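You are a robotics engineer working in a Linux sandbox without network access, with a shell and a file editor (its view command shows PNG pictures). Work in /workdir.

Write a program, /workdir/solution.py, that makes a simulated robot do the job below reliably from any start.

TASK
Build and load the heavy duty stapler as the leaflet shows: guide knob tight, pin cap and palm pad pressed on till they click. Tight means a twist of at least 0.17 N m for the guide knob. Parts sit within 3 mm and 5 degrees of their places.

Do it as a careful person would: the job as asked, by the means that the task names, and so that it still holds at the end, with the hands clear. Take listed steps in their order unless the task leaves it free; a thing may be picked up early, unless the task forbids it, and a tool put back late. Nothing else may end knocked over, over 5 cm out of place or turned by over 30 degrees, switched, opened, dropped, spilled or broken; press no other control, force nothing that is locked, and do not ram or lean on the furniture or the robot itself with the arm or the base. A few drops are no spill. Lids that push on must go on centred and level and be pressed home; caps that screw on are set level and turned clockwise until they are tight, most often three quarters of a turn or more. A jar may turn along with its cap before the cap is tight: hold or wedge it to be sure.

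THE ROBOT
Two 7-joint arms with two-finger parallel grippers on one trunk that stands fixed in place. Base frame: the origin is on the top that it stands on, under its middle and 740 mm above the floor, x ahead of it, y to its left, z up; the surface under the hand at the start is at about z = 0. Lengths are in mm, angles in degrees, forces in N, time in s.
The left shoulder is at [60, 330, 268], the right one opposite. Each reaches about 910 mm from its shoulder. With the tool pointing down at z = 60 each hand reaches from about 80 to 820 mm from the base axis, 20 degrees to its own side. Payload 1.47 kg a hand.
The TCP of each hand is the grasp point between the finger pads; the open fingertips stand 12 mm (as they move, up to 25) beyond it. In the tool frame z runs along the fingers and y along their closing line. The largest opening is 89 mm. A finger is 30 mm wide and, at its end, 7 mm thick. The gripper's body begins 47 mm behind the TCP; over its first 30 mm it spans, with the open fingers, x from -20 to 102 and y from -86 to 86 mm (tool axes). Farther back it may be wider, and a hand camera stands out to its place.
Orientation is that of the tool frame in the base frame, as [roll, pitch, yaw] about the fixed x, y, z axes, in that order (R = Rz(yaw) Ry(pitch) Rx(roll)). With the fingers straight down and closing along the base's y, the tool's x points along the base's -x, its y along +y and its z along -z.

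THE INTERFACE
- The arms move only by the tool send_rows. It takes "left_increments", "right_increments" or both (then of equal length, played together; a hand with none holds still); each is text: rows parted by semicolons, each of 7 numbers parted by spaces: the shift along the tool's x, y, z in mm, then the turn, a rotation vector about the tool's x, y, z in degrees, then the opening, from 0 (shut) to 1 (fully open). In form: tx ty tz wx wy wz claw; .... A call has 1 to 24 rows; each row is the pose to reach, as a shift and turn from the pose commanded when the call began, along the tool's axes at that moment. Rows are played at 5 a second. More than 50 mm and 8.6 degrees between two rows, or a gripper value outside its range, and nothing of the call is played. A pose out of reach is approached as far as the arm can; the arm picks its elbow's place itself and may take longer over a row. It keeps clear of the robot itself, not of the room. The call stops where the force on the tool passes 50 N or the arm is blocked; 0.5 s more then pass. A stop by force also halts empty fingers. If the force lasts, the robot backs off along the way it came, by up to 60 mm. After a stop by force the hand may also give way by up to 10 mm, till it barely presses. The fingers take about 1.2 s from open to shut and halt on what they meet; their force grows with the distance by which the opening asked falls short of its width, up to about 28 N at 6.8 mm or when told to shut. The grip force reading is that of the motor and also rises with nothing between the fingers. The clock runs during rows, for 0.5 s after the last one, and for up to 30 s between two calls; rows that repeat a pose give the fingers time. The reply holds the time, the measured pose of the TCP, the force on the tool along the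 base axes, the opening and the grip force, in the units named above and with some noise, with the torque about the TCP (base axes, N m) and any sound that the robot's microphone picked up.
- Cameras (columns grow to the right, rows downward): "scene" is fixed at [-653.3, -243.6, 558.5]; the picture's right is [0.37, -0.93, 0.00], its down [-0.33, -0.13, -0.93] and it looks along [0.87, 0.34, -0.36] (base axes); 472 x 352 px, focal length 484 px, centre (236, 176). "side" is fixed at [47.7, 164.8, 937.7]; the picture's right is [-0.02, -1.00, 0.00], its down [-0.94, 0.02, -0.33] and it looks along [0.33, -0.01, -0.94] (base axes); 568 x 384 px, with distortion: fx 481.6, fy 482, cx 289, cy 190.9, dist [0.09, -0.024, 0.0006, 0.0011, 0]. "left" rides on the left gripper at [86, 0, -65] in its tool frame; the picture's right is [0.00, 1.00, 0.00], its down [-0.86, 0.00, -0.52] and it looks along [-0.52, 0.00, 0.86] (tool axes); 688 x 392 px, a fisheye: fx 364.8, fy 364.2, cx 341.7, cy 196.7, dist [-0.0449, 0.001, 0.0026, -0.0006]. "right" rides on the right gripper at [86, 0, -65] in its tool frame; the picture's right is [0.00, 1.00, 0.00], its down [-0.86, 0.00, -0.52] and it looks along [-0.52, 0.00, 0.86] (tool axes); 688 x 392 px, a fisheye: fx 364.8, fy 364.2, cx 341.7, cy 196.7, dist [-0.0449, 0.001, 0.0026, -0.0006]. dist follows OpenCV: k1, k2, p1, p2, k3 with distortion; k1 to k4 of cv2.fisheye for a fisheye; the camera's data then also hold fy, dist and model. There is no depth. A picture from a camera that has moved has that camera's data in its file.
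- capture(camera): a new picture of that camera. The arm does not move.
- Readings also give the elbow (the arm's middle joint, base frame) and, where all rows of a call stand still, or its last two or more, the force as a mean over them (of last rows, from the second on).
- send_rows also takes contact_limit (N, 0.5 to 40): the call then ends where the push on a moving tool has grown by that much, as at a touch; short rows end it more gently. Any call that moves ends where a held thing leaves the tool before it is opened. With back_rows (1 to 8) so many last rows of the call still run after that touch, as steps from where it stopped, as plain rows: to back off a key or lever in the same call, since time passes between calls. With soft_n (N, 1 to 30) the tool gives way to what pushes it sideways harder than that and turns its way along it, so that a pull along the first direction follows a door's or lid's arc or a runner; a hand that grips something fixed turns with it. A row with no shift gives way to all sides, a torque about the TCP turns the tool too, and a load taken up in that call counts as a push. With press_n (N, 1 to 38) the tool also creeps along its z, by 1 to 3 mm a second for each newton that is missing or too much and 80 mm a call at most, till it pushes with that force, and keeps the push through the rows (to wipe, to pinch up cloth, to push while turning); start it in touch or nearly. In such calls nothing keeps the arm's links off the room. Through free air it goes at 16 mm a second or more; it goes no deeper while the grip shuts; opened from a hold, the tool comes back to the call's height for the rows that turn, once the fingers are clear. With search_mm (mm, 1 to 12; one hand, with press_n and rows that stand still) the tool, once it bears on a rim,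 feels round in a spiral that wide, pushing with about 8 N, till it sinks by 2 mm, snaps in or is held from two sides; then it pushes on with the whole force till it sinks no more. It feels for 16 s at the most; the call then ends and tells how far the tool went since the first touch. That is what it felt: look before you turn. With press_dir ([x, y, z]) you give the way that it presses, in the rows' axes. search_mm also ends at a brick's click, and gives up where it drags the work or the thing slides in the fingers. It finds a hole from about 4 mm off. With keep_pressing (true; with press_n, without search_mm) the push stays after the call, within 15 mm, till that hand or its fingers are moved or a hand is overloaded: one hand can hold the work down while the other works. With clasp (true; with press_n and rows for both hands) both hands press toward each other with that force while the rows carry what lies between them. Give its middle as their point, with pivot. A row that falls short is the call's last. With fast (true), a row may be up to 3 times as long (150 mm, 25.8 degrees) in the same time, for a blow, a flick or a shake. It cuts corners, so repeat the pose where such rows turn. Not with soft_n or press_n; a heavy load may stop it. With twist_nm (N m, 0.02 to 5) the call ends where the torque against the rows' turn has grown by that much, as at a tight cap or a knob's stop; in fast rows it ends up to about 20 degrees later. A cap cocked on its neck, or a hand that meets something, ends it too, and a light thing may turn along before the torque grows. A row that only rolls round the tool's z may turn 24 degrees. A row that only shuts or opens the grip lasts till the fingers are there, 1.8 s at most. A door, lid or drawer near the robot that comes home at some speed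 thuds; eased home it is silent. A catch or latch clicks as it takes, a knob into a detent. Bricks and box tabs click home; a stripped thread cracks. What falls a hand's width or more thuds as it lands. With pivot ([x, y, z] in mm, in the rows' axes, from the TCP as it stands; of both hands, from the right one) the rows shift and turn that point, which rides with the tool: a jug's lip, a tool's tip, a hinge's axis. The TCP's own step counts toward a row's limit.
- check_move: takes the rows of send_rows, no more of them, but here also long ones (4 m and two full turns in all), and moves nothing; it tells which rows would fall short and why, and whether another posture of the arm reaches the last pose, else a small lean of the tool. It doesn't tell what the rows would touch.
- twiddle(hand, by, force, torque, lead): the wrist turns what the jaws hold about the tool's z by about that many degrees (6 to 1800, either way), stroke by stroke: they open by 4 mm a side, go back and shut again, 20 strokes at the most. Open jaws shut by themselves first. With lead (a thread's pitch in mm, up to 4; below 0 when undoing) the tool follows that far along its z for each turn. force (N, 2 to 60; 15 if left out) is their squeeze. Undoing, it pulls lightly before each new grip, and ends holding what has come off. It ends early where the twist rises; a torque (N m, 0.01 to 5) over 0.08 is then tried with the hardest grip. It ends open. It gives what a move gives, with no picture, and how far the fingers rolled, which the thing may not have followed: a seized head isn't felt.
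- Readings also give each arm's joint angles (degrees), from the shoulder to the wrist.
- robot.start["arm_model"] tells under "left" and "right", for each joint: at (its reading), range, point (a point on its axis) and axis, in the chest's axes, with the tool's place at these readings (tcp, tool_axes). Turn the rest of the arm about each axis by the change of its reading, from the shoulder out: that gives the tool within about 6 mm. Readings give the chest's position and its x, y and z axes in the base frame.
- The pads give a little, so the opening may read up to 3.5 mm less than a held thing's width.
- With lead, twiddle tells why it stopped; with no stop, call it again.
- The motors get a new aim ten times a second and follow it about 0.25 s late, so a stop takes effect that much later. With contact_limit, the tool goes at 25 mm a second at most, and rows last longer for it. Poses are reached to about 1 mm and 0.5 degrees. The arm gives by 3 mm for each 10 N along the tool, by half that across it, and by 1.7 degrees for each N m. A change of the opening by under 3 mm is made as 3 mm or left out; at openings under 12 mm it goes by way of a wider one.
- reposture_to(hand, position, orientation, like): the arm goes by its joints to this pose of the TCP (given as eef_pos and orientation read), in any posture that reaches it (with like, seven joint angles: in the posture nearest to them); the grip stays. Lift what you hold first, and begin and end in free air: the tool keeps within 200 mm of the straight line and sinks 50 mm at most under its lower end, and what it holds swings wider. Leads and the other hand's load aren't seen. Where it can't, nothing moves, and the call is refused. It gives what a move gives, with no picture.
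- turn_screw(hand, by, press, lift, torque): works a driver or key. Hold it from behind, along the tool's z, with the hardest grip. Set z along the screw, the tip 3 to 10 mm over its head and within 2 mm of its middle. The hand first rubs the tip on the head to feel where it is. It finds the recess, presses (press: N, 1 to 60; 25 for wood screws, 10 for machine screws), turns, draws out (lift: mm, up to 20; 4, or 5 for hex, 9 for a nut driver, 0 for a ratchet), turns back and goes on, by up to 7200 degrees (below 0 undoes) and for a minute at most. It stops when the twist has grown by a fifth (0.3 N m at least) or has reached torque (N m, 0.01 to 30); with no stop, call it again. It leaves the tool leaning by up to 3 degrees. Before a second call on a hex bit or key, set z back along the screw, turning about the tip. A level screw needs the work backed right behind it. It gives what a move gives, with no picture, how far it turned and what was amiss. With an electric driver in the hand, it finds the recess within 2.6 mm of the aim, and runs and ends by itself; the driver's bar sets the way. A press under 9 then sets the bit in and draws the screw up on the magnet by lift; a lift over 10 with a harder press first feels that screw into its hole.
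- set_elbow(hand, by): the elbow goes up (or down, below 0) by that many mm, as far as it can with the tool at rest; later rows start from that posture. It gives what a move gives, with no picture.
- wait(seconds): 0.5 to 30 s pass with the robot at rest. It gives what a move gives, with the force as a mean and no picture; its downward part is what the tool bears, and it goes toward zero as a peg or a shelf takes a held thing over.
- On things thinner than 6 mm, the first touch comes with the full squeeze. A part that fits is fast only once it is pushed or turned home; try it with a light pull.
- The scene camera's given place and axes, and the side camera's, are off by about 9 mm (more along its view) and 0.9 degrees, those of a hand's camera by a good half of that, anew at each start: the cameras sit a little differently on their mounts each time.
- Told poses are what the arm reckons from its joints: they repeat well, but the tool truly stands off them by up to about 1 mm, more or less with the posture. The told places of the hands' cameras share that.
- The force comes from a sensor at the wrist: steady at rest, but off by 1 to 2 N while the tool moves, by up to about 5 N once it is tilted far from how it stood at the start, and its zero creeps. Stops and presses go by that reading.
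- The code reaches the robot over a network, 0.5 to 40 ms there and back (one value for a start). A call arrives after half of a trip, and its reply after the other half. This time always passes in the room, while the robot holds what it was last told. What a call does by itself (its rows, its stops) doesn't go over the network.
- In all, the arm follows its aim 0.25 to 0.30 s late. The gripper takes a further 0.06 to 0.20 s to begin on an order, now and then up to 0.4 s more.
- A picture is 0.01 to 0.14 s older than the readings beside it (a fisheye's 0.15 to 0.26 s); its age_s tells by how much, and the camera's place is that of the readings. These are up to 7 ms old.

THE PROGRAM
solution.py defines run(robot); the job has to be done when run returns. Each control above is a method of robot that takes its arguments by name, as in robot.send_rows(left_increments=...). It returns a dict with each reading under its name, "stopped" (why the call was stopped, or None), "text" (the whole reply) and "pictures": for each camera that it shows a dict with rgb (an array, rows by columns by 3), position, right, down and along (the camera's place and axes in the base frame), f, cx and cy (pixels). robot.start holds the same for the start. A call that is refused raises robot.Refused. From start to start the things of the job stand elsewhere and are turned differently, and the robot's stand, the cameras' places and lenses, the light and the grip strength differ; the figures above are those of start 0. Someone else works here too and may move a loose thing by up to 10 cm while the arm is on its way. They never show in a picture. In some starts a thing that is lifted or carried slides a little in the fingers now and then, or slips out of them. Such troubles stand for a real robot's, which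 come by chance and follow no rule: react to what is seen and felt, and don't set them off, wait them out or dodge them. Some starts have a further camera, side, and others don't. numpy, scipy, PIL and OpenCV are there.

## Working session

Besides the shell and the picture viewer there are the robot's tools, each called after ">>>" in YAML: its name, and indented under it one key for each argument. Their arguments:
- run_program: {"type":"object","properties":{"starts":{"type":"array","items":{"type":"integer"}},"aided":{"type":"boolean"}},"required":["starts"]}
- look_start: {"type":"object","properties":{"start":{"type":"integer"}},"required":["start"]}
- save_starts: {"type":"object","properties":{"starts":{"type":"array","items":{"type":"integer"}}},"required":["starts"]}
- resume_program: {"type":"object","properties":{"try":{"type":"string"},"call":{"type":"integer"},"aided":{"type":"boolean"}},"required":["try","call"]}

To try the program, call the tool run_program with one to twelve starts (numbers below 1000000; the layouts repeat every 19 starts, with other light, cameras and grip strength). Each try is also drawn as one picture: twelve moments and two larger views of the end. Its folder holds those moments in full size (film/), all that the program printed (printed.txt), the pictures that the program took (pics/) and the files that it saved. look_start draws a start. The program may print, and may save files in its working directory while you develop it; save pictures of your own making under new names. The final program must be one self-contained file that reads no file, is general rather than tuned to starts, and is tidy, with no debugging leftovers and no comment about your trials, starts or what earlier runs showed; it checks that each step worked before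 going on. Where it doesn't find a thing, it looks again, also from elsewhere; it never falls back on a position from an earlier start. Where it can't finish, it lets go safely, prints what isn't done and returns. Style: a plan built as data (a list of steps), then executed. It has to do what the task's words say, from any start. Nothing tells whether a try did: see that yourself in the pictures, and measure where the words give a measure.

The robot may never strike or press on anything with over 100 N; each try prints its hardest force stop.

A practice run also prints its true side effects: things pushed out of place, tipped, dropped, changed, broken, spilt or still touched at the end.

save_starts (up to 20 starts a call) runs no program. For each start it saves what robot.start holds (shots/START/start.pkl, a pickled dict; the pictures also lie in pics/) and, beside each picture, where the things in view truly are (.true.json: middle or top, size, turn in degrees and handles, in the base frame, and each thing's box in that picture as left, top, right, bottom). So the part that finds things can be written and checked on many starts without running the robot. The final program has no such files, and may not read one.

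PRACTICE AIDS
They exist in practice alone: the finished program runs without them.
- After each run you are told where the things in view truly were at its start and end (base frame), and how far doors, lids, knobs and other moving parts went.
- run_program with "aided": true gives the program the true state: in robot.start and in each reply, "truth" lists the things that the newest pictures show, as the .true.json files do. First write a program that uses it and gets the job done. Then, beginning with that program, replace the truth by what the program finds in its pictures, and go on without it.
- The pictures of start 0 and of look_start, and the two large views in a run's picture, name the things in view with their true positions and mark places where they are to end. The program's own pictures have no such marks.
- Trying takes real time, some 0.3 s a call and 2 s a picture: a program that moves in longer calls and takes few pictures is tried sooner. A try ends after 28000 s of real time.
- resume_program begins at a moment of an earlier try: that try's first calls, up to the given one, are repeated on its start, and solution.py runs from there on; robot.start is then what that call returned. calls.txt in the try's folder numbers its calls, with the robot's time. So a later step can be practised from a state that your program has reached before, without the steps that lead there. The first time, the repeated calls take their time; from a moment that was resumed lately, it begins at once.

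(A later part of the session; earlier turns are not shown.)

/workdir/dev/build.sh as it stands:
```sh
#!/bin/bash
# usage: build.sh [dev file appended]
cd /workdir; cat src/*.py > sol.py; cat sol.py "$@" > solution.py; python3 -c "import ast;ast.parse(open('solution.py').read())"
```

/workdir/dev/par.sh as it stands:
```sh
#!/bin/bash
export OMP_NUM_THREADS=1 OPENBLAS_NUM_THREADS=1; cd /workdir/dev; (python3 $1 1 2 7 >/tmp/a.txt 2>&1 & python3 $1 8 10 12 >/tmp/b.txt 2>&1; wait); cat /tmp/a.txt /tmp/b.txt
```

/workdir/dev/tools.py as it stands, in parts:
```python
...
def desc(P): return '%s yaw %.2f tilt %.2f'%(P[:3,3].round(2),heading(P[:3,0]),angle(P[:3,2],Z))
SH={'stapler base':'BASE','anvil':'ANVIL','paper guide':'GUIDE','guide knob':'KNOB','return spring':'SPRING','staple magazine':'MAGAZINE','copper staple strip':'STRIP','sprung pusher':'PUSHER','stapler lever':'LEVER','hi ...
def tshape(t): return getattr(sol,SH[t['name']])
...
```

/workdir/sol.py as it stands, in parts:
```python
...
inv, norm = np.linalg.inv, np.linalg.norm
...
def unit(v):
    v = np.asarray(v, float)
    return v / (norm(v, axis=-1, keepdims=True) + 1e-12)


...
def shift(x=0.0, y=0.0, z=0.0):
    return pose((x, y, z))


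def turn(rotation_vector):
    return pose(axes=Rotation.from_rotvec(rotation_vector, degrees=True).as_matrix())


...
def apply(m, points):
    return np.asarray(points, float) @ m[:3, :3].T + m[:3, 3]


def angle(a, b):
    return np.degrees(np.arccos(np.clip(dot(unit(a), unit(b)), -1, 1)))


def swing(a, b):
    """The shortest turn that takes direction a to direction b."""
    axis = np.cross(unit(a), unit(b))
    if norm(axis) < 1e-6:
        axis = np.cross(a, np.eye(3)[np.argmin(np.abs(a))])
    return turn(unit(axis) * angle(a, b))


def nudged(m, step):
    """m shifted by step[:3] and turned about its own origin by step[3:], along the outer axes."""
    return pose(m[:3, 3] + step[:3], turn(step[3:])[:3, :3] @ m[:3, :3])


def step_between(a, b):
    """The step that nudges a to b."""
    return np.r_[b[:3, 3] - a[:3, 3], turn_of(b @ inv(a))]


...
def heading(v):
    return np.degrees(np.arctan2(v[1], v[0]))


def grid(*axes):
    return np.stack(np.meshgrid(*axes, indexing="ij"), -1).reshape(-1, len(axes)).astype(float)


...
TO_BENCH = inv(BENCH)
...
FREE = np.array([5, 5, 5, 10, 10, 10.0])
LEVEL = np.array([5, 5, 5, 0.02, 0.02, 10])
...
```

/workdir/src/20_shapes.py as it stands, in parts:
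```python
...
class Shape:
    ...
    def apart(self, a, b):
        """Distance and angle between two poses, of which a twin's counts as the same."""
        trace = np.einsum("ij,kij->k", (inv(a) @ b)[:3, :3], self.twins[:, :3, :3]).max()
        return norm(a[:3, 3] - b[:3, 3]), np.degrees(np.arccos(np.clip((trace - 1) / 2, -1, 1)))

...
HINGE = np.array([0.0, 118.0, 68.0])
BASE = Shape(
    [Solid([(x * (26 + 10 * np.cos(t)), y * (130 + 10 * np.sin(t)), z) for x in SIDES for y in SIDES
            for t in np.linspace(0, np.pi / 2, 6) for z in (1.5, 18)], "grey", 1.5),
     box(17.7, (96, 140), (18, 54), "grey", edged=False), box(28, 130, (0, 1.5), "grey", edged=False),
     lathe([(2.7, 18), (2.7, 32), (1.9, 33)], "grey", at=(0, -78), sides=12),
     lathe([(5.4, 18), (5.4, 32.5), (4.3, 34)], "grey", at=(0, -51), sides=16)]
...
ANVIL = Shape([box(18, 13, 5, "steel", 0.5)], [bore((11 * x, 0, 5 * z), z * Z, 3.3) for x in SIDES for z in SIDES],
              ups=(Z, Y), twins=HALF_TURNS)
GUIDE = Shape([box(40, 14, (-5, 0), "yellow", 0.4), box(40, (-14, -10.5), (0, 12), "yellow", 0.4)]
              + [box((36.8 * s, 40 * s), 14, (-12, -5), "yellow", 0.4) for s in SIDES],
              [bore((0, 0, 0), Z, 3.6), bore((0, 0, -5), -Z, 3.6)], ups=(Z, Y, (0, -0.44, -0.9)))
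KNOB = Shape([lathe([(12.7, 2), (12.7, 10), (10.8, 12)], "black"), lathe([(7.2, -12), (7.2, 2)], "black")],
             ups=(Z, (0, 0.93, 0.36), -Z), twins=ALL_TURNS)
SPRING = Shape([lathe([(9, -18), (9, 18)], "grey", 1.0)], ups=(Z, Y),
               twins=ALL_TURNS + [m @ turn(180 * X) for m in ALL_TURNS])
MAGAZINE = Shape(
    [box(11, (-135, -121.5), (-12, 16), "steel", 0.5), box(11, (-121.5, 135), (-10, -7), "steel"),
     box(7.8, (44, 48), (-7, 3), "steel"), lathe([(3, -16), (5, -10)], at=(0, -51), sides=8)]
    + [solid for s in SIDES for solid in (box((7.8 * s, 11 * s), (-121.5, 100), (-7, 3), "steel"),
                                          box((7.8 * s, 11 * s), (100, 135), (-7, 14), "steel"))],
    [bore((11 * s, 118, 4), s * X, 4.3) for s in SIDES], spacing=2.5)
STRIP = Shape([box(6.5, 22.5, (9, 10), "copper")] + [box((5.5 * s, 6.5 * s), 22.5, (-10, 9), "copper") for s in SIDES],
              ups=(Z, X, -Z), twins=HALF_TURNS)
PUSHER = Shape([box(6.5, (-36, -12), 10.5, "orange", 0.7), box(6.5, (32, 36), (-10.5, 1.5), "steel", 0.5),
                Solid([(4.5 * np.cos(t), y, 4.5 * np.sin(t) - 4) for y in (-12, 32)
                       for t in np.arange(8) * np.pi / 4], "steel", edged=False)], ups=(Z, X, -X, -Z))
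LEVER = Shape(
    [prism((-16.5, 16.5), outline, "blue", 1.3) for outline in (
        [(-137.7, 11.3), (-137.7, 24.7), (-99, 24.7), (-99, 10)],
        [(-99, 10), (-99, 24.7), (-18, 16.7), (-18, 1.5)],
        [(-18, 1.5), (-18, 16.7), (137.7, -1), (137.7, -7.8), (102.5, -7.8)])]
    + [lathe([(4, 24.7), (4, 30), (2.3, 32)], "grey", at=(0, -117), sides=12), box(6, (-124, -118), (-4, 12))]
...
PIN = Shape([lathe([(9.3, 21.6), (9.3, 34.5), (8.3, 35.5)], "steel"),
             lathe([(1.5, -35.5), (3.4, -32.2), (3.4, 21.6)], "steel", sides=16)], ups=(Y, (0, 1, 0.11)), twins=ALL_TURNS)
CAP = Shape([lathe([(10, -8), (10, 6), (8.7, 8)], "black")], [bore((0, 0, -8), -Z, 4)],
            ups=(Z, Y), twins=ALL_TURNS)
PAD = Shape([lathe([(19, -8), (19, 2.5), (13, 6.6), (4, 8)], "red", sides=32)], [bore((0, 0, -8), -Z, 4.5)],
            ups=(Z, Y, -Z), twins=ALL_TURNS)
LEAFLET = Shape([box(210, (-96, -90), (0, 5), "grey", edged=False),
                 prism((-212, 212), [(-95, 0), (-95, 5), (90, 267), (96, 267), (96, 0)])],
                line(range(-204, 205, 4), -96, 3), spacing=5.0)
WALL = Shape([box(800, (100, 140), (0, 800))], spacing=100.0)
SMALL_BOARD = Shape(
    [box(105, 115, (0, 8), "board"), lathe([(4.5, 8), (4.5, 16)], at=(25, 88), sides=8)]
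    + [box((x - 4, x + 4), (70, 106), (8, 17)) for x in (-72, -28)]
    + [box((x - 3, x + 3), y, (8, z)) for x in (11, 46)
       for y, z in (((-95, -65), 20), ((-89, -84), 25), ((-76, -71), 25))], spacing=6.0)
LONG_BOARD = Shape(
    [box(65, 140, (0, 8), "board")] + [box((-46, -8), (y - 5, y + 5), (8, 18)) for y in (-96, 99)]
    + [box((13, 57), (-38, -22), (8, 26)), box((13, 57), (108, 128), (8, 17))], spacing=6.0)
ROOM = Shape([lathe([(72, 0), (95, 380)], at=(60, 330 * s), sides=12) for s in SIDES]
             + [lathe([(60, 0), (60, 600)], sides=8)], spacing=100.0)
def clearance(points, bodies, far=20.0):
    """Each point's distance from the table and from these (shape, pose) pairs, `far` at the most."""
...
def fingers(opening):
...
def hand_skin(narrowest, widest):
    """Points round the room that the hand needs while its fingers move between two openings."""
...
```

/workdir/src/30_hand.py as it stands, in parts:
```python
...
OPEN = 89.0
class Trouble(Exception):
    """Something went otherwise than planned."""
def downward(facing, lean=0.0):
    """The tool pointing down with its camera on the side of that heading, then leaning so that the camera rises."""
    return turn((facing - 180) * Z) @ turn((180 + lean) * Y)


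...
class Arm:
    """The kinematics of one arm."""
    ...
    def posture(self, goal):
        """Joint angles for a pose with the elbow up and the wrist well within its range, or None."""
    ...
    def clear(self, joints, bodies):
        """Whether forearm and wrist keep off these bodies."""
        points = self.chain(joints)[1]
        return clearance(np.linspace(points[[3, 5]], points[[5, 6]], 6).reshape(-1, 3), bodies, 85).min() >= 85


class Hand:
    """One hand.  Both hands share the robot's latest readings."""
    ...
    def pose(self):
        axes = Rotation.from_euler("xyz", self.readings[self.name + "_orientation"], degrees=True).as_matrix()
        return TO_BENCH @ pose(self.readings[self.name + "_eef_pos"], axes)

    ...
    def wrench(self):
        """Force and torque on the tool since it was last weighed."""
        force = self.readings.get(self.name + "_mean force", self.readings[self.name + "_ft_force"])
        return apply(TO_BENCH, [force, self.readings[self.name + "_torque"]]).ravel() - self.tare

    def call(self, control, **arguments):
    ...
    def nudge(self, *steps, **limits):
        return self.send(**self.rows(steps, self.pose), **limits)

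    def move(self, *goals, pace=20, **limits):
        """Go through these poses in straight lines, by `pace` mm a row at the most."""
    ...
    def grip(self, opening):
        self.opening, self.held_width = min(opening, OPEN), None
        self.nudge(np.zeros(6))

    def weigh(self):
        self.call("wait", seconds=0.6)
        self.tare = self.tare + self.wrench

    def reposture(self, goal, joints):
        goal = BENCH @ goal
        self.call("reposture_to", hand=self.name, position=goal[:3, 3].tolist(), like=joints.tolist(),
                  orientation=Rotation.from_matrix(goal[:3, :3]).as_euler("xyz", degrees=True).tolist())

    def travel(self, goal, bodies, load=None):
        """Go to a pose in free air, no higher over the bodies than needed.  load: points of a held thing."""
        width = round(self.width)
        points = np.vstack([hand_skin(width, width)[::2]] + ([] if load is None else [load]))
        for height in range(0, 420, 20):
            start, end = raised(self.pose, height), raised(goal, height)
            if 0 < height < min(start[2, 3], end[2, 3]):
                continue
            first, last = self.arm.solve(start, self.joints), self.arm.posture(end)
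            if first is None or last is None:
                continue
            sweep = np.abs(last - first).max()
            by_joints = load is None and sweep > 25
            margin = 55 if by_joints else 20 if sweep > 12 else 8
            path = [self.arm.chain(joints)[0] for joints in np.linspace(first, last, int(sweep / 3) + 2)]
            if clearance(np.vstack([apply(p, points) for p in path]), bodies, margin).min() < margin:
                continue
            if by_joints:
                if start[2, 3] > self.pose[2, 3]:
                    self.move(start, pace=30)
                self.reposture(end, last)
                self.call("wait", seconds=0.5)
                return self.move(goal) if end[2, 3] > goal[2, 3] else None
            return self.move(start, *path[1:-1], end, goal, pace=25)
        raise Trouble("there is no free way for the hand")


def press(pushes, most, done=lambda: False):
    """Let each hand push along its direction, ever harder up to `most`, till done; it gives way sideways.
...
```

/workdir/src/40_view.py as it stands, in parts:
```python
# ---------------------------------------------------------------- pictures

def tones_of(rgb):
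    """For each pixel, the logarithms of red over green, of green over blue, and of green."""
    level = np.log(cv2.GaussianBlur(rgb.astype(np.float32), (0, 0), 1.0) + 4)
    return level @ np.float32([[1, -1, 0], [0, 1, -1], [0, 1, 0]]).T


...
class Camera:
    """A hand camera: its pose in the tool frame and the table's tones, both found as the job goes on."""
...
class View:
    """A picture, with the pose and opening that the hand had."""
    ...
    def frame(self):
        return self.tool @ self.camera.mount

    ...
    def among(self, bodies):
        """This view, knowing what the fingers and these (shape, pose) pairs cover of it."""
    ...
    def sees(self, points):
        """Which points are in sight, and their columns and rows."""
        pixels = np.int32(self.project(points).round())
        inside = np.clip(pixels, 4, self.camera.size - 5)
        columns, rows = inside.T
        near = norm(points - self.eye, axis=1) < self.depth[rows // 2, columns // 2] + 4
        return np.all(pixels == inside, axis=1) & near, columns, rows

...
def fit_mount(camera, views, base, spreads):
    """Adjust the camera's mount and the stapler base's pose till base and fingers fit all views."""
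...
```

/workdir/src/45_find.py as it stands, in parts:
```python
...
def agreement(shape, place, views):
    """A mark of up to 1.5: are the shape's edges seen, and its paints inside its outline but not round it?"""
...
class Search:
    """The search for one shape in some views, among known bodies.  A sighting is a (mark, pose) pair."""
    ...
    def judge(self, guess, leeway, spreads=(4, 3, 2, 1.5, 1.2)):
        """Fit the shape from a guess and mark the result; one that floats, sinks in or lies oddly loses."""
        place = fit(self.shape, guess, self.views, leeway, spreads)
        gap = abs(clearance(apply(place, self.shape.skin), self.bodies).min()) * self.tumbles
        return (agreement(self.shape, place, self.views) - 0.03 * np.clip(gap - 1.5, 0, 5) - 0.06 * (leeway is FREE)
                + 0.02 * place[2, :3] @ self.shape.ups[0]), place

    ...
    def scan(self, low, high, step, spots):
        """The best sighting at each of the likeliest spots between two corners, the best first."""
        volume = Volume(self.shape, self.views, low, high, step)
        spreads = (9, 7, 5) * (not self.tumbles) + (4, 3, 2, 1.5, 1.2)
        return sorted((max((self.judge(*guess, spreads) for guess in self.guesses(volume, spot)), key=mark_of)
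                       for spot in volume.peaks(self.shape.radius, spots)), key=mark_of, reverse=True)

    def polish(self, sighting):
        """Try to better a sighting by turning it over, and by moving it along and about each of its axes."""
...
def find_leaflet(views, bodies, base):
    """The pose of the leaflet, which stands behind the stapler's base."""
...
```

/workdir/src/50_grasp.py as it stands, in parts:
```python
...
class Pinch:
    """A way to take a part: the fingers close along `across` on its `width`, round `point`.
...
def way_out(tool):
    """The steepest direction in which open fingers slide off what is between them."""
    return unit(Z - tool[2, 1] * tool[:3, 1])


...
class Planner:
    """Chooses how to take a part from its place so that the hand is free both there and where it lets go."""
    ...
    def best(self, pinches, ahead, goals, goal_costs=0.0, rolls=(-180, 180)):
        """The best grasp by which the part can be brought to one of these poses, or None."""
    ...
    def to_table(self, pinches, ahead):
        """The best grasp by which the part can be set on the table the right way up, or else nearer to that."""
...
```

```bash
cd /workdir; python3 - <<'E'
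s=open('/workdir/src/30_hand.py').read()
s=s.replace('''            margin = 55 if by_joints else 20 if sweep > 12 else 8
''','''            sag = 50 if by_joints else 15 if sweep > 12 else 0
''').replace('''            if clearance(np.vstack([apply(p, points) for p in path]), bodies, margin).min() < margin:''',
'''            if clearance(np.vstack([apply(p, points) for p in path]) - sag * Z, bodies, 8).min() < 8:''')
open('/workdir/src/30_hand.py','w').write(s)
E
cat > src/60_scene.py <<'E'

# ---------------------------------------------------------------- what stands where

# Places of the camera from which it takes in the whole bench, each with the tool's facing and lean.
SURVEY = [((-620, 60, 330), 180, 20), ((-560, 230, 330), 180, 25), ((-420, 130, 330), 180, 15),
          ((-200, 130, 330), 180, 28), ((-340, 230, 330), 90, 12), ((-540, 200, 330), 90, 15),
          ((-440, 40, 330), 15, 15), ((-250, 130, 330), 0, 10)]
FIXTURES = {"robot": ROOM, "base": BASE, "leaflet": LEAFLET, "wall": WALL,
            "small board": SMALL_BOARD, "long board": LONG_BOARD}
SURE, LIKELY = 0.65, 0.38


class Scene:
    """The poses of all things, kept up to date through one hand's camera."""

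    def __init__(self, hand, parts):
        self.hand, self.shapes = hand, FIXTURES | parts
        self.camera = Camera(hand.readings["pictures"][hand.name], hand.pose)
        self.places, self.fitted, self.surveys = {"robot": TO_BENCH}, [], 0

    def bodies(self, *but):
        return [(self.shapes[name], place) for name, place in self.places.items() if name not in but]

    def search(self, name, views, more=()):
        return Search(self.shapes[name], views, [*self.bodies(name), *more], tumbles=name not in FIXTURES)

    def picture(self):
        hand = self.hand
        hand.call("wait", seconds=0.5)
        return View(self.camera, hand.robot.capture(camera=hand.name)["pictures"][hand.name]["rgb"], hand.pose, hand.width)

    def stance(self, eye, facing, lean):
        """The tool's pose that puts the camera there, or None if the hand cannot stand so."""
        tool = pose(eye) @ downward(facing, lean) @ pose(-self.camera.mount[:3, 3])
        if clearance(apply(tool, hand_skin(0, OPEN)), self.bodies()).min() < 20:
            return None
        joints = self.hand.arm.posture(tool)
        return tool if joints is not None and self.hand.arm.clear(joints, self.bodies()) else None

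    def look(self, tool):
        self.hand.travel(tool, self.bodies())
        if self.hand.opening < OPEN:
            self.hand.grip(OPEN)
        return self.picture()

    def close_views(self, point, facing=180):
        """Three views of a point from near by, with about that facing."""
        for scale, aside in sorted(grid([1, 1.2, 1.45, 1.8], [0, -30, -60, -90, -135, -180, 30, 90]),
                                   key=lambda c: c[0] + abs(c[1]) / 300):
            tools = [self.stance(point + scale * apply(turn((facing + aside) * Z), eye), facing + aside, lean)
                     for eye, lean in (((80, 60, 140), 0), ((15, 0, 160), 15), ((80, -60, 140), 0))]
            if all(tool is not None for tool in tools):
                return [self.look(tool) for tool in tools]
        raise Trouble("the camera cannot get near")

    def move_base(self, place):
        change = place @ inv(self.places.setdefault("base", place))
        for name in ["base", *self.fitted]:
            self.places[name] = change @ self.places[name]

    def set_up(self, views, low, high):
        """Learn the table's colour and the camera's mount, and find the things that stay where they are."""
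        table = grid(np.arange(-750, -100, 10), np.arange(-130, 0, 10), [0])
        sights = [(view, *view.among(self.bodies()).sees(table)) for view in views]
        self.camera.table = np.median(np.vstack([tones_of(view.rgb)[rows[seen], columns[seen], :2]
                                                 for view, seen, columns, rows in sights]), axis=0)
        told = self.camera.mount
        for _, guess in self.search("base", views).scan(low, high, 6, 8):
            self.camera.mount = told
            base = fit_mount(self.camera, views, guess, np.geomspace(14, 1.2, 20))
            if self.search("base", views).judge(base, LEVEL)[0] > SURE:
                break
        else:
            self.camera.mount = told
            raise Trouble("the base is not to be seen")
        self.move_base(base)
        self.places["leaflet"] = self.places["wall"] = find_leaflet(views, self.bodies(), base)
        for name in ("small board", "long board"):
            board = self.search(name, views).scan(low, high, 6, 4)[0][1]
            self.places[name] = pose(board[:3, 3] * (1, 1, 0)) @ turn(((heading(board[:, 0]) + 90) % 180 - 90) * Z)

    def calibrate(self, views):
        """Refine the camera's mount on close views of the base."""
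        for spot, facing in (((0, 60, 40), 0), ((0, -40, 20), 90), ((0, -40, 20), 180)):
            views = views + self.close_views(apply(self.places["base"], spot), facing)
        self.move_base(fit_mount(self.camera, views, self.places["base"], np.geomspace(4, 1.2, 8)))

    def survey(self):
        """Look over the whole bench, each time from other places, and find whatever is not where it was."""
        aside = apply(turn(130 * self.surveys * Z), (-50, 0, 25)) * min(self.surveys, 1)
        margin = 60 * min(self.surveys, 2)
        low, high = (-800 - margin, -170, 2), (-20, 400 + margin, 45)
        self.surveys += 1
        tools = [self.stance(eye + aside, facing, lean) for eye, facing, lean in SURVEY]
        views = [self.look(tool) for tool in tools if tool is not None]
        first = "base" not in self.places
        if first:
            self.set_up(views, low, high)
        else:
            search = Search(BASE, views, self.bodies("base", *self.fitted), tumbles=False)
            self.move_base(max(search.judge(self.places["base"], LEVEL), *search.scan(low, high, 6, 4), key=mark_of)[1])
        loose = [name for name in self.shapes if name not in FIXTURES and name not in self.fitted]
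        for name in loose:
            if name in self.places and self.search(name, views).judge(self.places[name], FREE / 50)[0] < SURE:
                del self.places[name]
        for long in (True, False):
            self.find([name for name in loose if name not in self.places and (self.shapes[name].radius > 100) == long],
                      views, low, np.add(high, 40 * long * Z))
        if first:
            self.calibrate(views)

    def find(self, names, views, low, high):
        """Find these parts; where two claim one spot, the better mark wins and the other is sought again."""
        def seek(name):
            search = self.search(name, views)
            return search.polish(search.scan(low, high, 4, 5)[0])

        found = {name: seek(name) for name in names}
        while found:
            name = max(found, key=lambda name: found[name][0])
            mark, place = found.pop(name)
            if mark > LIKELY:
                self.places[name] = place
                for other, (mark, there) in found.items():
                    if mark < SURE or self.shapes[name].distance(apply(inv(place) @ there, self.shapes[other].skin)).min() < 0:
                        found[other] = seek(other)

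    def examine(self, name, views):
        """The mark and pose of a part, from close views of where it should be."""
        search, place = self.search(name, views), self.places[name]
        reach = np.array([1, 1, 0]) * self.shapes[name].radius + (20, 20, 30)
        sightings = [search.judge(place, leeway) for leeway in (LEVEL, FREE)]
        sightings += search.scan(np.maximum(place[:3, 3] - reach, (-1e4, -1e4, 1)), place[:3, 3] + reach, max(2, reach[0] / 40), 1)
        return search.polish(max(sightings, key=mark_of))

    def locate(self, name):
        """Find out just where a part is; gives the close views that show it."""
        for _ in range(4):
            if name in self.places:
                views = self.close_views(self.places[name][:3, 3])
                mark, self.places[name] = self.examine(name, views)
                if mark > LIKELY:
                    return views
                del self.places[name]
            self.survey()
        raise Trouble("it is not to be seen")

E
cat > src/70_job.py <<'E'

# ---------------------------------------------------------------- the work

PARKED = TO_BENCH @ shift(200, -200, 420) @ downward(180)
TIGHT, FIRM_TWIST = 0.17, 0.24
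HARDEST_PRESS = 43.0


@dataclass
class Step:
    """One part's way into the stapler.

    home: its pose in the frame of the thing that it goes `on`.  way: the offsets from there that it passes, up to
    where it comes to rest under a light push.  rolls: the angles allowed between the tool and `ahead`, in the
    part's frame.  play: how far from home it may end.
    """
    name: str
    shape: Shape
    pinches: list
    on: str
    home: np.ndarray
    way: list
    actions: list
    rolls: tuple = (-70, 70)
    ahead: tuple = (0, 0, -1)
    play: float = 2.5


class Job:
    """The hands, what they know of the scene, and the actions that the steps are made of."""

    def __init__(self, robot, plan):
        readings = dict(robot.start)
        self.hand, self.helper = Hand(robot, "left", readings), Hand(robot, "right", readings)
        self.scene = Scene(self.hand, {step.name: step.shape for step in plan})
        self.grasp, self.source, self.backing = None, None, None

    def waypoints(self, step):
        """The places that the part passes, and at last its home."""
        return apply(self.scene.places[step.on], step.home[:3, 3] + np.array([*step.way, (0, 0, 0)]))

    def on_its_way(self, step, place, first):
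        """Whether a part at that pose is lined up between one of its waypoints and its home."""
        points = self.waypoints(step)
        return (norm(np.linspace(points[first], points[-1], 40) - place[:3, 3], axis=1).min() < 3
                and step.shape.apart(place, self.scene.places[step.on] @ step.home)[1] < 10)

    def held(self):
        return self.hand.pose @ inv(self.grasp.tool)

    def is_fast(self, step):
        """Whether the held part may already be screwed or clicked on."""
        return any(step.way[-1]) and self.on_its_way(step, self.held(), -2)

    def carry(self, step, place):
        load = apply(inv(self.grasp.tool), step.shape.skin[::5])
        self.hand.travel(place @ self.grasp.tool, self.scene.bodies(), load)

    def pick(self, step, grasp, views):
        hand, scene = self.hand, self.scene
        tool = scene.places[step.name] @ grasp.tool
        hand.grip(grasp.opening)
        hand.travel(pose(35 * way_out(tool)) @ tool, scene.bodies())
        search = scene.search(step.name, [*views, scene.picture()])
        marks = [agreement(step.shape, scene.places[step.name], [view]) for view in search.views]
        if marks[-1] < 0.3 * np.mean(marks[:-1]):
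            raise Trouble("it is no longer where it was")
        hand.move(tool, contact_limit=5)
        if apart(hand.pose, tool)[0] > 2.5:
            raise Trouble("the fingers met something")
        hand.grip(0)
        if abs(hand.width - grasp.width) > 3:
            raise Trouble("the fingers did not close on it")
        miss = step_between(inv(grasp.tool), inv(hand.pose) @ scene.places.pop(step.name))
        grasp.tool = inv(nudged(inv(grasp.tool), miss * (1, 0, 1, 0, 1, 0)))
        self.grasp, hand.held_width = grasp, hand.width
        self.source = self.held()
        if not self.is_fast(step):
            self.withdraw(step)

    def withdraw(self, step):
        """Draw the held part up from where it is, or back along its way."""
        hand, points = self.hand, self.waypoints(step)
        back = points[-3] - self.held()[:3, 3] if self.on_its_way(step, self.held(), -3) else np.zeros(3)
        if not hand.move(pose(back) @ hand.pose, pose(back + 20 * Z) @ hand.pose, contact_limit=9):
            raise Trouble("it does not come free")

    def set_down(self, step, place):
        self.carry(step, shift(z=20) @ place)
        self.hand.weigh()
        self.hand.move(shift(z=-3) @ place @ self.grasp.tool, pace=2.5, contact_limit=3)
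        self.let_go(step)

    def take(self, step):
        """Pick the part up so that it can be fitted; one that lies wrong for that is first turned up on the table."""
        for _ in range(6):
            views = self.scene.locate(step.name)
            planner = Planner(self.hand.arm, step.shape, self.scene.places[step.name], self.scene.bodies(step.name))
            homes = self.scene.places[step.on] @ step.home @ planner.twins
            grasp = planner.best(step.pinches, step.ahead, homes, rolls=step.rolls)
            if grasp:
                return self.pick(step, grasp, views)
            grasp = planner.to_table(step.pinches, step.ahead)
            if not grasp:
                raise Trouble("there is no room to take it")
            self.pick(step, grasp, views)
            self.set_down(step, grasp.goal)
        raise Trouble("it does not stay the right way up")

    def advance(self, goal, way, beyond):
        """Bring the tool along `way` to the goal, feeling round for the opening if the held part catches.

        Gives the side offset at which it got there.
        """
        hand = self.hand

        def short():
            return (goal[:3, 3] - hand.pose[:3, 3]) @ way

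        def aside():
            return hand.pose[:3, 3] - goal[:3, 3] + short() * way

        rings = [apply(swing(Z, way) @ turn(a * Z), r * Y) for r, n in ((1.2, 6), (2.4, 10)) for a in np.arange(n) * 360 / n]
        offset, offsets, nearest = np.zeros(3), [], np.inf
        while True:
            hand.move(pose(offset + beyond * way) @ goal, pace=2.5, contact_limit=4)
            stop = short()
            if stop < 1.8:
                return offset
            if stop < nearest - 1.5:
                nearest, offsets = stop, [offset + ring for ring in rings]
                if press({hand: way}, 7, lambda: short() < max(1.8, stop - 2.5)):
                    offset = aside()
                    continue
                press({hand: way}, 0)
            if not offsets:
                raise Trouble(f"it catches {stop:.0f} mm short")
            offset = offsets.pop(0)
            hand.move(pose(-3 * way) @ hand.pose, pose(offset - (stop + 3) * way) @ goal, pace=3)

    def seat(self, step):
        """Bring the held part along its way to where it rests."""
        hand, scene, grasp = self.hand, self.scene, self.grasp
        if self.is_fast(step):
            return hand.weigh()
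        points = self.waypoints(step)[:-1]
        self.carry(step, pose(points[0], grasp.goal[:3, :3]))
        self.look_at_load(step)
        offset = np.zeros(3)
        hand.weigh()
        for k, point in enumerate(points[1:], 1):
            tool = pose(point + offset, grasp.goal[:3, :3]) @ grasp.tool
            offset = offset + self.advance(tool, unit(point - points[k - 1]), 2.0 * (k == len(points) - 1))

    def look_at_load(self, step):
        self.scene.picture()

    def let_go(self, step):
        hand = self.hand
        press({hand: -Z}, 0)
        self.scene.places[step.name] = self.held()
        hand.grip(self.grasp.width + 6)
        self.grasp = None
        hand.move(pose(40 * way_out(hand.pose)) @ hand.pose, pace=10)

    def screw_tight(self, step):
        """Turn the held knob clockwise, stroke by stroke, till it takes a firm twist."""
        hand = self.hand

        def roll(degrees, pace=23, **limits):
            angles = np.linspace(0, degrees, int(abs(degrees) / pace) + 2)[1:]
            return hand.nudge(*(np.r_[0, 0, 0, a * hand.pose[:3, 2]] for a in [*angles, degrees, degrees]), **limits)

        for _ in range(30):
            press({hand: -Z}, 4)
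            if not roll(np.clip(hand.joints[6] + 100, 20, 180), twist_nm=0.1):
                twists = []
                while len(twists) < 14 and sum(twist > FIRM_TWIST for twist in twists) < 2:
                    roll(2)
                    twists.append(-hand.wrench[3:] @ hand.pose[:3, 2])
                if np.mean(twists[-2:]) > TIGHT + 0.03:
                    return roll(-1)
            hand.grip(self.grasp.width + 10)
            roll(-np.clip(80 - hand.joints[6], 20, 180))
            centre = self.waypoints(step)[-2] + self.grasp.tool[2, 3] * Z
            hand.move(pose(centre) @ downward(heading(hand.pose[:, 0])))
            hand.weigh()
            hand.grip(0)
            hand.held_width = self.grasp.width
        raise Trouble("it does not get tight")

    def back_pin(self, step):
        """Set the other hand's shut fingers against the pin's head."""
        base, helper = self.scene.places["base"], self.helper
        tool = fingertip_pose(apply(self.scene.places["hinge pin"], PIN.high * Z), -base[:3, 0], base @ downward(180, 50))
        self.backing = pose(14 * base[:3, 0] + 160 * Z) @ tool
        joints = helper.arm.posture(self.backing)
        if joints is None:
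            raise Trouble("the right hand cannot reach the pin")
        helper.grip(0)
        helper.reposture(self.backing, joints)
        helper.move(shift(z=-120) @ self.backing)
        helper.move(shift(z=-160) @ self.backing, contact_limit=5)
        helper.weigh()
        helper.move(pose(-6 * base[:3, 0]) @ tool, pace=2, contact_limit=3)
        if apart(helper.pose, tool)[0] > 5:
            raise Trouble("the right hand did not find the pin's head")

    def stand_back(self, step=None):
        if self.backing is not None:
            backing, self.backing = self.backing, None
            self.helper.move(pose(14 * self.scene.places["base"][:3, 0]) @ self.helper.pose, backing)
        self.helper.reposture(PARKED, self.helper.arm.posture(PARKED))

    def press_home(self, step):
        """Press on the part's top with shut fingers till it clicks."""
        hand = self.hand
        home = self.scene.places[step.on] @ step.home
        way, top = -home[:3, 2], self.waypoints(step)[-2] + step.shape.high[2] * home[:3, 2]
        tool = fingertip_pose(top, way, self.scene.places["base"] @ downward(180, -40 if way[2] > -0.5 else 0))
        hand.grip(0)
        hand.travel(pose(30 * Z - 12 * way) @ tool, self.scene.bodies())
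        hand.move(pose(-12 * way) @ tool, contact_limit=5)
        hand.weigh()
        hand.move(pose(4 * way) @ tool, pace=2, contact_limit=3)
        pushes = {hand: way} | ({} if self.backing is None else {self.helper: -way})
        clicked = press(pushes, HARDEST_PRESS, lambda: "heard" in hand.readings or (hand.pose - tool)[:3, 3] @ way > 12)
        clicked = clicked and "heard" in hand.readings
        press(pushes, 0)
        hand.move(pose(-12 * way) @ hand.pose, pose(40 * Z - 12 * way) @ hand.pose, pace=10)
        if not clicked:
            raise Trouble("it did not click")

    def check(self, step):
        """See that the part is at home."""
        scene = self.scene
        views = scene.close_views(self.waypoints(step)[-1])
        scene.move_base(scene.search("base", views).judge(scene.places["base"], LEVEL)[1])
        if step.on != "base":
            scene.places[step.on] = scene.search(step.on, views).judge(scene.places[step.on], FREE)[1]
        home = scene.places[step.name] = scene.places[step.on] @ step.home
        mark, scene.places[step.name] = scene.examine(step.name, views)
        distance, tilt = step.shape.apart(scene.places[step.name], home)
        if mark < 0.2 or distance > step.play or tilt > 5:
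            raise Trouble("it is not seen in its place")
        scene.fitted.append(step.name)

    def recover(self, step):
        """Get both hands empty and clear; a held part goes back to where it was taken from."""
        hand = self.hand
        if self.backing is not None:
            self.stand_back()
        if self.grasp and hand.held_width:
            try:
                if not self.is_fast(step):
                    self.withdraw(step)
                    self.set_down(step, self.source)
            except Trouble as trouble:
                print(f"{step.name}: {trouble}")
            if self.grasp and hand.held_width:
                self.let_go(step)
        self.grasp = None
        hand.grip(max(hand.opening, hand.width + 6))
        hand.move(pose(30 * way_out(hand.pose)) @ hand.pose, pace=10)

    def fit_part(self, step, tries=8):
        """Carry out a step, afresh after each trouble; tells whether the part is in its place."""
        for attempt in range(tries + 1):
            try:
                if attempt:
                    self.recover(step)
                if attempt < tries:
                    for action in [*step.actions, Job.check]:
                        action(self, step)
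                    return True
            except Trouble as trouble:
                print(f"{step.name}: {trouble}")
        return False


def fingertip_pose(point, way, orientation):
    """The pose, so turned, at which the shut fingers' foremost edge along `way` is at that point."""
    corners = fingers(0).corners @ orientation[:3, :3].T
    ahead = corners @ way
    return pose(point - corners[ahead > ahead.max() - 0.6].mean(0), orientation[:3, :3])

E
cat > src/90_plan.py <<'E'

# ---------------------------------------------------------------- the plan

LAY_IN = [Job.take, Job.seat, Job.let_go]
STRIP_PINCHES = [Pinch((0, 0, 5), X, 13, (3.5,)), Pinch((0, 0, 0), Y, 45, (4, 1))]
STRIP_WAY = [(0, 2.5, 36), (0, 2.5, 4), (0, 0, 4), (0, 0, 0)]

PLAN = [
    Step("anvil", ANVIL, [Pinch((0, 0, 0), Y, 26, (3, 1.5, 0)), Pinch((0, 0, 0), X, 36, (3, 1.5, 0))],
         "base", shift(0, -124, 23), [(0, 0, 22), (0, 0, 0)], LAY_IN),
    Step("paper guide", GUIDE, [Pinch((0, 0, -2), Y, 28, (1.8, 1)), Pinch((0, 0, -4), X, 80, (4, 1))],
         "base", shift(0, -78, 23), [(0, 0, 30), (0, 0, 0)], LAY_IN),
    Step("guide knob", KNOB, [Pinch((0, 0, 7), Y, 25.4, (9, 5, 2), (0,))],
         "base", shift(0, -78, 35), [(0, 0, 25), (0, 0, 6)],
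         [Job.take, Job.seat, Job.screw_tight, Job.let_go], rolls=(0, 0)),
    Step("return spring", SPRING, [Pinch((0, 0, 6), Y, 18, (7, 4))],
         "base", shift(0, -51, 36), [(0, 0, 30), (0, 0, 0)], LAY_IN),
    Step("magazine", MAGAZINE, [Pinch((0, 0, -3.5), X, 22, (6, 3))],
         "base", shift(0, 0, 64), [(0, 0, 40), (0, 0, 12), (0, 0, 0)], LAY_IN, play=1.2),
    Step("front strip", STRIP, STRIP_PINCHES, "magazine", shift(0, -98.2, 3), STRIP_WAY, LAY_IN),
    Step("rear strip", STRIP, STRIP_PINCHES, "magazine", shift(0, -52.8, 3), STRIP_WAY, LAY_IN),
    Step("pusher", PUSHER, [Pinch((0, -21, 5), X, 13, (3.5,)), Pinch((0, 0, -4.5), Y, 72, (4, 1))],
         "magazine", shift(0, 6.2, 3.5), [(0, 2.5, 34), (0, 2.5, 14), (0, 0, 14), (0, 0, 0)], LAY_IN),
    Step("lever", LEVER, [Pinch((0, 0, 7), X, 33, (8, 5))],
         "base", shift(0, -2.5, 89), [(0, 0, 42), (0, 0, 0)], LAY_IN, play=1.5),
    Step("hinge pin", PIN, [Pinch((0, 0, 28.5), Y, 18.6, (8, 5), (12,))],
         "base", pose(HINGE + 1.6 * X) @ turn(90 * Y), [(68, 0, 30), (68, 0, 0), (0, 0, 0)], LAY_IN,
         rolls=(-20, 20), ahead=(-1, 0, 0)),
    Step("pin cap", CAP, [Pinch((0, 0, 2), Y, 20, (5,), (10, -10, 0))],
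         "base", pose(HINGE - 31.5 * X) @ turn(-90 * Y), [(-22, 0, 25), (-22, 0, 0), (-1.8, 0, 0)],
         [Job.take, Job.back_pin, Job.seat, Job.let_go, Job.press_home, Job.stand_back], rolls=(-90, 90)),
    Step("palm pad", PAD, [Pinch((0, 0, -2.5), Y, 38, (3, 1.5))],
         "lever", shift(0, -117, 32.5), [(0, 0, 24), (0, 0, 2)], [*LAY_IN, Job.press_home]),
]


def run(robot):
    job = Job(robot, PLAN)
    job.stand_back()
    for k, step in enumerate(PLAN):
        if not job.fit_part(step):
            print("Not done:", ", ".join(step.name for step in PLAN[k:]))
            return
    print("The stapler is built and loaded.")
E
cat > dev/g1.py <<'E'
from tools import *
st=pickle.load(open('/workdir/shots/5/start.pkl','rb')); arm=Arm(st,'left')
print(Arm(st,'right').posture(PARKED))
def ori(T): return 'f%d l%d'%(heading(T[:3,0])%360,round(angle(T[:3,2],-Z)*np.sign(T[2,0]+1e-3)))
for s in map(int,sys.argv[1:]):
    _,_,W=pickle.load(open(f'/tmp/sv{s}.pkl','rb')); W=[(getattr(sol,n),P) for n,P in W]
    pl={}; sh=dict(FIXTURES)|{s.name:s.shape for s in PLAN}
    for n,x in sh.items():
        for k,(y,P) in enumerate(W):
            if y is x: pl[n]=P; W.pop(k); break
    pl['wall']=pl['leaflet']; o=[]
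    for n in('small board','long board'): pl[n][2,3]=0
    for step in PLAN:
        t=time.time()
        for k in range(4):
            p=Planner(arm,step.shape,pl[step.name],[(sh[n],P) for n,P in pl.items() if n!=step.name])
            g=p.best(step.pinches,step.ahead,pl[step.on]@step.home@p.twins,rolls=step.rolls); direct=bool(g)
            g=g or p.to_table(step.pinches,step.ahead)
            if not g: o.append(step.name+' NONE'); pl[step.name]=pl[step.on]@step.home; break
            o.append('%s%s c%d w%d/%d %s>%s %.0fs'%(step.name[-6:],'' if direct else ' TABLE%d'%angle(g.goal[:3,2],Z),g.cost,g.width,g.opening,ori(pl[step.name]@g.tool),ori(g.goal@g.tool),time.time()-t)); pl[step.name]=g.goal
            if direct: break
    print(s,*o,sep=' | ')
E
bash dev/build.sh; bash dev/par.sh g1.py
```

```text
[  42.87  -50.25   -0.    123.84    0.    106.41 -137.13]
1 | anvil TABLE0 c11 w26/40 f217 l0>f119 l0 3s | anvil TABLE0 c1 w26/40 f119 l0>f149 l0 8s | anvil TABLE0 c1 w26/40 f149 l0>f149 l0 14s | anvil TABLE0 c1 w26/40 f149 l0>f149 l0 20s |  guide TABLE0 c3 w28/42 f125 l-14>f119 l0 4s |  guide TABLE0 c1 w28/42 f119 l0>f119 l0 9s |  guide TABLE0 c1 w28/42 f119 l0>f119 l0 14s |  guide TABLE0 c1 w28/42 f119 l0>f119 l0 20s | e knob TABLE0 c9 w25/39 f136 l-20>f120 l-20 6s | e knob TABLE0 c9 w25/39 f139 l-20>f120 l-20 10s | e knob TABLE0 c9 w25/39 f139 l-20>f120 l-20 15s | e knob TABLE0 c9 w25/39 f139 l-20>f120 l-20 20s | spring c19 w18/32 f144 l-20>f137 l-20 10s | magazine NONE | front strip NONE |  strip TABLE0 c1 w13/27 f160 l0>f149 l0 6s |  strip TABLE0 c1 w13/27 f149 l0>f149 l0 10s |  strip TABLE0 c1 w13/27 f149 l0>f149 l0 15s |  strip TABLE0 c1 w13/27 f149 l0>f149 l0 20s | pusher TABLE0 c47 w13/27 f210 l-40>f179 l-40 44s | pusher TABLE0 c45 w13/27 f179 l-40>f179 l-40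 49s | pusher TABLE0 c45 w13/27 f179 l-40>f179 l-40 54s | pusher TABLE0 c45 w13/27 f179 l-40>f179 l-40 60s | lever c6 w33/47 f90 l-10>f87 l-10 0s | hinge pin NONE | in cap c48 w20/34 f61 l50>f177 l-40 0s | lm pad TABLE0 c27 w38/52 f135 l-20>f120 l-20 31s | lm pad TABLE0 c0 w38/52 f140 l0>f149 l0 37s | lm pad TABLE0 c0 w38/52 f129 l0>f149 l0 44s | lm pad TABLE0 c0 w38/52 f129 l0>f149 l0 50s
2 | anvil TABLE0 c54 w26/40 f261 l19>f119 l40 6s | anvil TABLE0 c1 w26/40 f119 l0>f149 l0 12s | anvil TABLE0 c1 w26/40 f149 l0>f149 l0 18s | anvil TABLE0 c1 w26/40 f149 l0>f149 l0 24s |  guide TABLE0 c78 w80/89 f118 l-30>f90 l60 1s |  guide c51 w80/89 f270 l-30>f94 l-30 4s | e knob TABLE0 c69 w25/32 f356 l-20>f89 l50 0s | e knob TABLE0 c0 w25/39 f130 l0>f119 l0 1s | e knob TABLE0 c0 w25/39 f140 l0>f149 l0 2s | e knob TABLE0 c0 w25/39 f129 l0>f149 l0 2s | spring c19 w18/32 f144 l-20>f144 l-20 10s | magazine NONE |  strip TABLE0 c2 w13/27 f89 l0>f149 l0 5s |  strip TABLE0 c1 w13/27 f149 l0>f149 l0 11s |  strip TABLE0 c1 w13/27 f149 l0>f149 l0 16s |  strip TABLE0 c1 w13/27 f149 l0>f149 l0 22s |  strip TABLE0 c2 w13/27 f182 l0>f149 l0 6s |  strip TABLE0 c1 w13/27 f149 l0>f149 l0 11s |  strip TABLE0 c1 w13/27 f149 l0>f149 l0 16s |  strip TABLE0 c1 w13/27 f149 l0>f149 l0 22s | pusher TABLE0 c29 w13/27 f89 l-30>f150 l-30 15s | pusher TABLE0 c28 w13/27 f150 l-30>f150 l-30 20s | pusher TABLE0 c28 w13/27 f150 l-30>f150 l-30 24s | pusher TABLE0 c28 w13/27 f150 l-30>f150 l-30 28s | lever c5 w33/47 f89 l-10>f94 l-10 0s | hinge pin NONE | in cap c50 w20/34 f31 l50>f184 l-40 0s | lm pad TABLE0 c21 w38/52 f128 l-20>f120 l-20 37s | lm pad TABLE0 c0 w38/52 f140 l0>f119 l0 44s | lm pad TABLE0 c0 w38/52 f140 l0>f149 l0 50s | lm pad TABLE0 c0 w38/52 f129 l0>f119 l0 57s
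7 | anvil TABLE0 c21 w26/40 f219 l-29>f150 l10 5s | anvil TABLE0 c1 w26/40 f150 l0>f149 l0 11s | anvil TABLE0 c1 w26/40 f149 l0>f149 l0 16s | anvil TABLE0 c1 w26/40 f149 l0>f149 l0 22s |  guide c51 w80/89 f12 l-30>f88 l-30 4s | e knob TABLE0 c9 w25/39 f144 l-10>f120 l-10 3s | e knob TABLE0 c0 w25/39 f140 l0>f149 l0 4s | e knob TABLE0 c0 w25/39 f129 l0>f119 l0 5s | e knob TABLE0 c0 w25/39 f140 l0>f149 l0 5s | spring c20 w18/32 f127 l-30>f138 l-30 18s | magazine NONE |  strip TABLE0 c9 w13/27 f235 l-10>f150 l-10 8s |  strip TABLE0 c3 w13/27 f150 l-10>f150 l-10 14s |  strip TABLE0 c3 w13/27 f150 l-10>f150 l-10 20s |  strip TABLE0 c3 w13/27 f150 l-10>f150 l-10 27s |  strip TABLE0 c21 w13/27 f165 l-30>f149 l-30 31s |  strip TABLE0 c20 w13/27 f149 l-30>f149 l-30 42s |  strip TABLE0 c20 w13/27 f149 l-30>f149 l-30 54s |  strip TABLE0 c20 w13/27 f149 l-30>f149 l-30 65s | pusher c23 w13/27 f206 l-20>f88 l-10 0s | lever c6 w33/47 f90 l-10>f88 l-10 0s | hinge pin NONE | in cap c48 w20/34 f71 l40>f178 l-50 0s | lm pad TABLE0 c13 w38/52 f124 l-10>f120 l-10 28s | lm pad TABLE0 c0 w38/52 f140 l0>f149 l0 34s | lm pad TABLE0 c0 w38/52 f129 l0>f149 l0 41s | lm pad TABLE0 c0 w38/52 f129 l0>f119 l0 48s
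[  42.87  -50.25   -0.    123.84    0.    106.41 -137.13]
8 | anvil TABLE0 c25 w36/50 f145 l-10>f120 l-10 4s | anvil TABLE0 c5 w26/40 f209 l0>f119 l0 9s | anvil TABLE0 c1 w26/40 f119 l0>f149 l0 13s | anvil TABLE0 c1 w26/40 f149 l0>f149 l0 18s |  guide c51 w80/89 f257 l-30>f87 l-30 3s | e knob TABLE12 c81 w25/39 f91 l6>f89 l58 0s | e knob TABLE0 c2 w25/39 f130 l-12>f149 l0 1s | e knob TABLE0 c0 w25/39 f129 l0>f149 l0 2s | e knob TABLE0 c0 w25/39 f129 l0>f119 l0 2s | return spring NONE | magazine NONE |  strip TABLE0 c2 w13/27 f90 l0>f149 l0 5s |  strip TABLE0 c1 w13/27 f149 l0>f149 l0 10s |  strip TABLE0 c1 w13/27 f149 l0>f149 l0 15s |  strip TABLE0 c1 w13/27 f149 l0>f149 l0 20s |  strip TABLE0 c14 w13/27 f48 l-20>f149 l-20 13s |  strip TABLE0 c9 w13/27 f149 l-20>f149 l-20 20s |  strip TABLE0 c9 w13/27 f149 l-20>f149 l-20 27s |  strip TABLE0 c9 w13/27 f149 l-20>f149 l-20 35s | pusher NONE | lever c6 w33/47 f90 l-10>f87 l-10 0s | hinge pin NONE | in cap c49 w20/34 f48 l50>f177 l-40 0s | lm pad TABLE0 c6 w38/52 f178 l-19>f119 l0 10s | lm pad TABLE0 c0 w38/52 f140 l0>f149 l0 17s | lm pad TABLE0 c0 w38/52 f129 l0>f119 l0 23s | lm pad TABLE0 c0 w38/52 f140 l0>f149 l0 29s
10 | anvil TABLE0 c10 w26/40 f66 l0>f149 l0 3s | anvil TABLE0 c1 w26/40 f149 l0>f149 l0 9s | anvil TABLE0 c1 w26/40 f149 l0>f149 l0 14s | anvil TABLE0 c1 w26/40 f149 l0>f149 l0 20s |  guide TABLE0 c2 w28/42 f180 l0>f149 l0 5s |  guide TABLE0 c1 w28/42 f149 l0>f149 l0 10s |  guide TABLE0 c1 w28/42 f149 l0>f149 l0 15s |  guide TABLE0 c1 w28/42 f149 l0>f149 l0 21s | guide knob NONE | spring c32 w18/32 f144 l-30>f117 l-30 12s | gazine c33 w22/29 f90 l-20>f87 l-20 1s |  strip TABLE0 c0 w13/27 f146 l0>f149 l0 7s |  strip TABLE0 c1 w13/27 f149 l0>f149 l0 11s |  strip TABLE0 c1 w13/27 f149 l0>f149 l0 15s |  strip TABLE0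 c1 w13/27 f149 l0>f149 l0 20s |  strip TABLE0 c4 w13/27 f174 l-10>f150 l-10 6s |  strip TABLE0 c3 w13/27 f150 l-10>f150 l-10 12s |  strip TABLE0 c3 w13/27 f150 l-10>f150 l-10 19s |  strip TABLE0 c3 w13/27 f150 l-10>f150 l-10 25s | pusher TABLE0 c48 w13/27 f90 l-40>f150 l-40 23s | pusher TABLE0 c47 w13/27 f150 l-40>f150 l-40 28s | pusher TABLE0 c47 w13/27 f150 l-40>f150 l-40 34s | pusher TABLE0 c47 w13/27 f150 l-40>f150 l-40 40s | lever c6 w33/47 f90 l-10>f87 l-10 0s | hinge pin NONE | in cap c46 w20/34 f176 l40>f177 l-50 0s | lm pad TABLE0 c27 w38/52 f129 l-20>f120 l-20 37s | lm pad TABLE0 c0 w38/52 f140 l0>f149 l0 43s | lm pad TABLE0 c0 w38/52 f129 l0>f149 l0 50s | lm pad TABLE0 c0 w38/52 f129 l0>f149 l0 57s
12 | anvil TABLE0 c1 w26/40 f154 l0>f149 l0 5s | anvil TABLE0 c1 w26/40 f149 l0>f149 l0 11s | anvil TABLE0 c1 w26/40 f149 l0>f149 l0 18s | anvil TABLE0 c1 w26/40 f149 l0>f149 l0 24s |  guide TABLE0 c2 w28/42 f152 l-5>f120 l10 4s |  guide TABLE0 c1 w28/42 f120 l0>f149 l0 9s |  guide TABLE0 c1 w28/42 f149 l0>f149 l0 15s |  guide TABLE0 c1 w28/42 f149 l0>f149 l0 20s | e knob TABLE0 c1 w25/39 f107 l0>f149 l0 1s | e knob TABLE0 c0 w25/39 f129 l0>f119 l0 2s | e knob TABLE0 c0 w25/39 f140 l0>f149 l0 3s | e knob TABLE0 c0 w25/39 f129 l0>f119 l0 4s | spring c19 w18/32 f140 l-20>f135 l-20 11s | magazine NONE |  strip TABLE12 c80 w13/27 f177 l-30>f180 l-42 46s |  strip TABLE12 c81 w13/27 f180 l-42>f180 l-42 58s |  strip TABLE12 c81 w13/27 f180 l-42>f180 l-42 71s |  strip TABLE12 c81 w13/27 f180 l-42>f180 l-42 84s |  strip TABLE0 c3 w13/27 f161 l-10>f120 l-10 7s |  strip TABLE0 c1 w13/27 f119 l0>f149 l0 11s |  strip TABLE0 c1 w13/27 f149 l0>f149 l0 16s |  strip TABLE0 c1 w13/27 f149 l0>f149 l0 20s | pusher TABLE0 c19 w13/27 f90 l-20>f150 l-20 4s | pusher TABLE0 c17 w13/27 f150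 l-20>f150 l-20 8s | pusher TABLE0 c17 w13/27 f150 l-20>f150 l-20 12s | pusher TABLE0 c17 w13/27 f150 l-20>f150 l-20 15s | lever c10 w33/47 f90 l-10>f85 l-10 0s | hinge pin NONE | in cap c50 w20/34 f33 l50>f175 l-40 0s | lm pad c59 w38/45 f147 l-28>f135 l-40 8s
```

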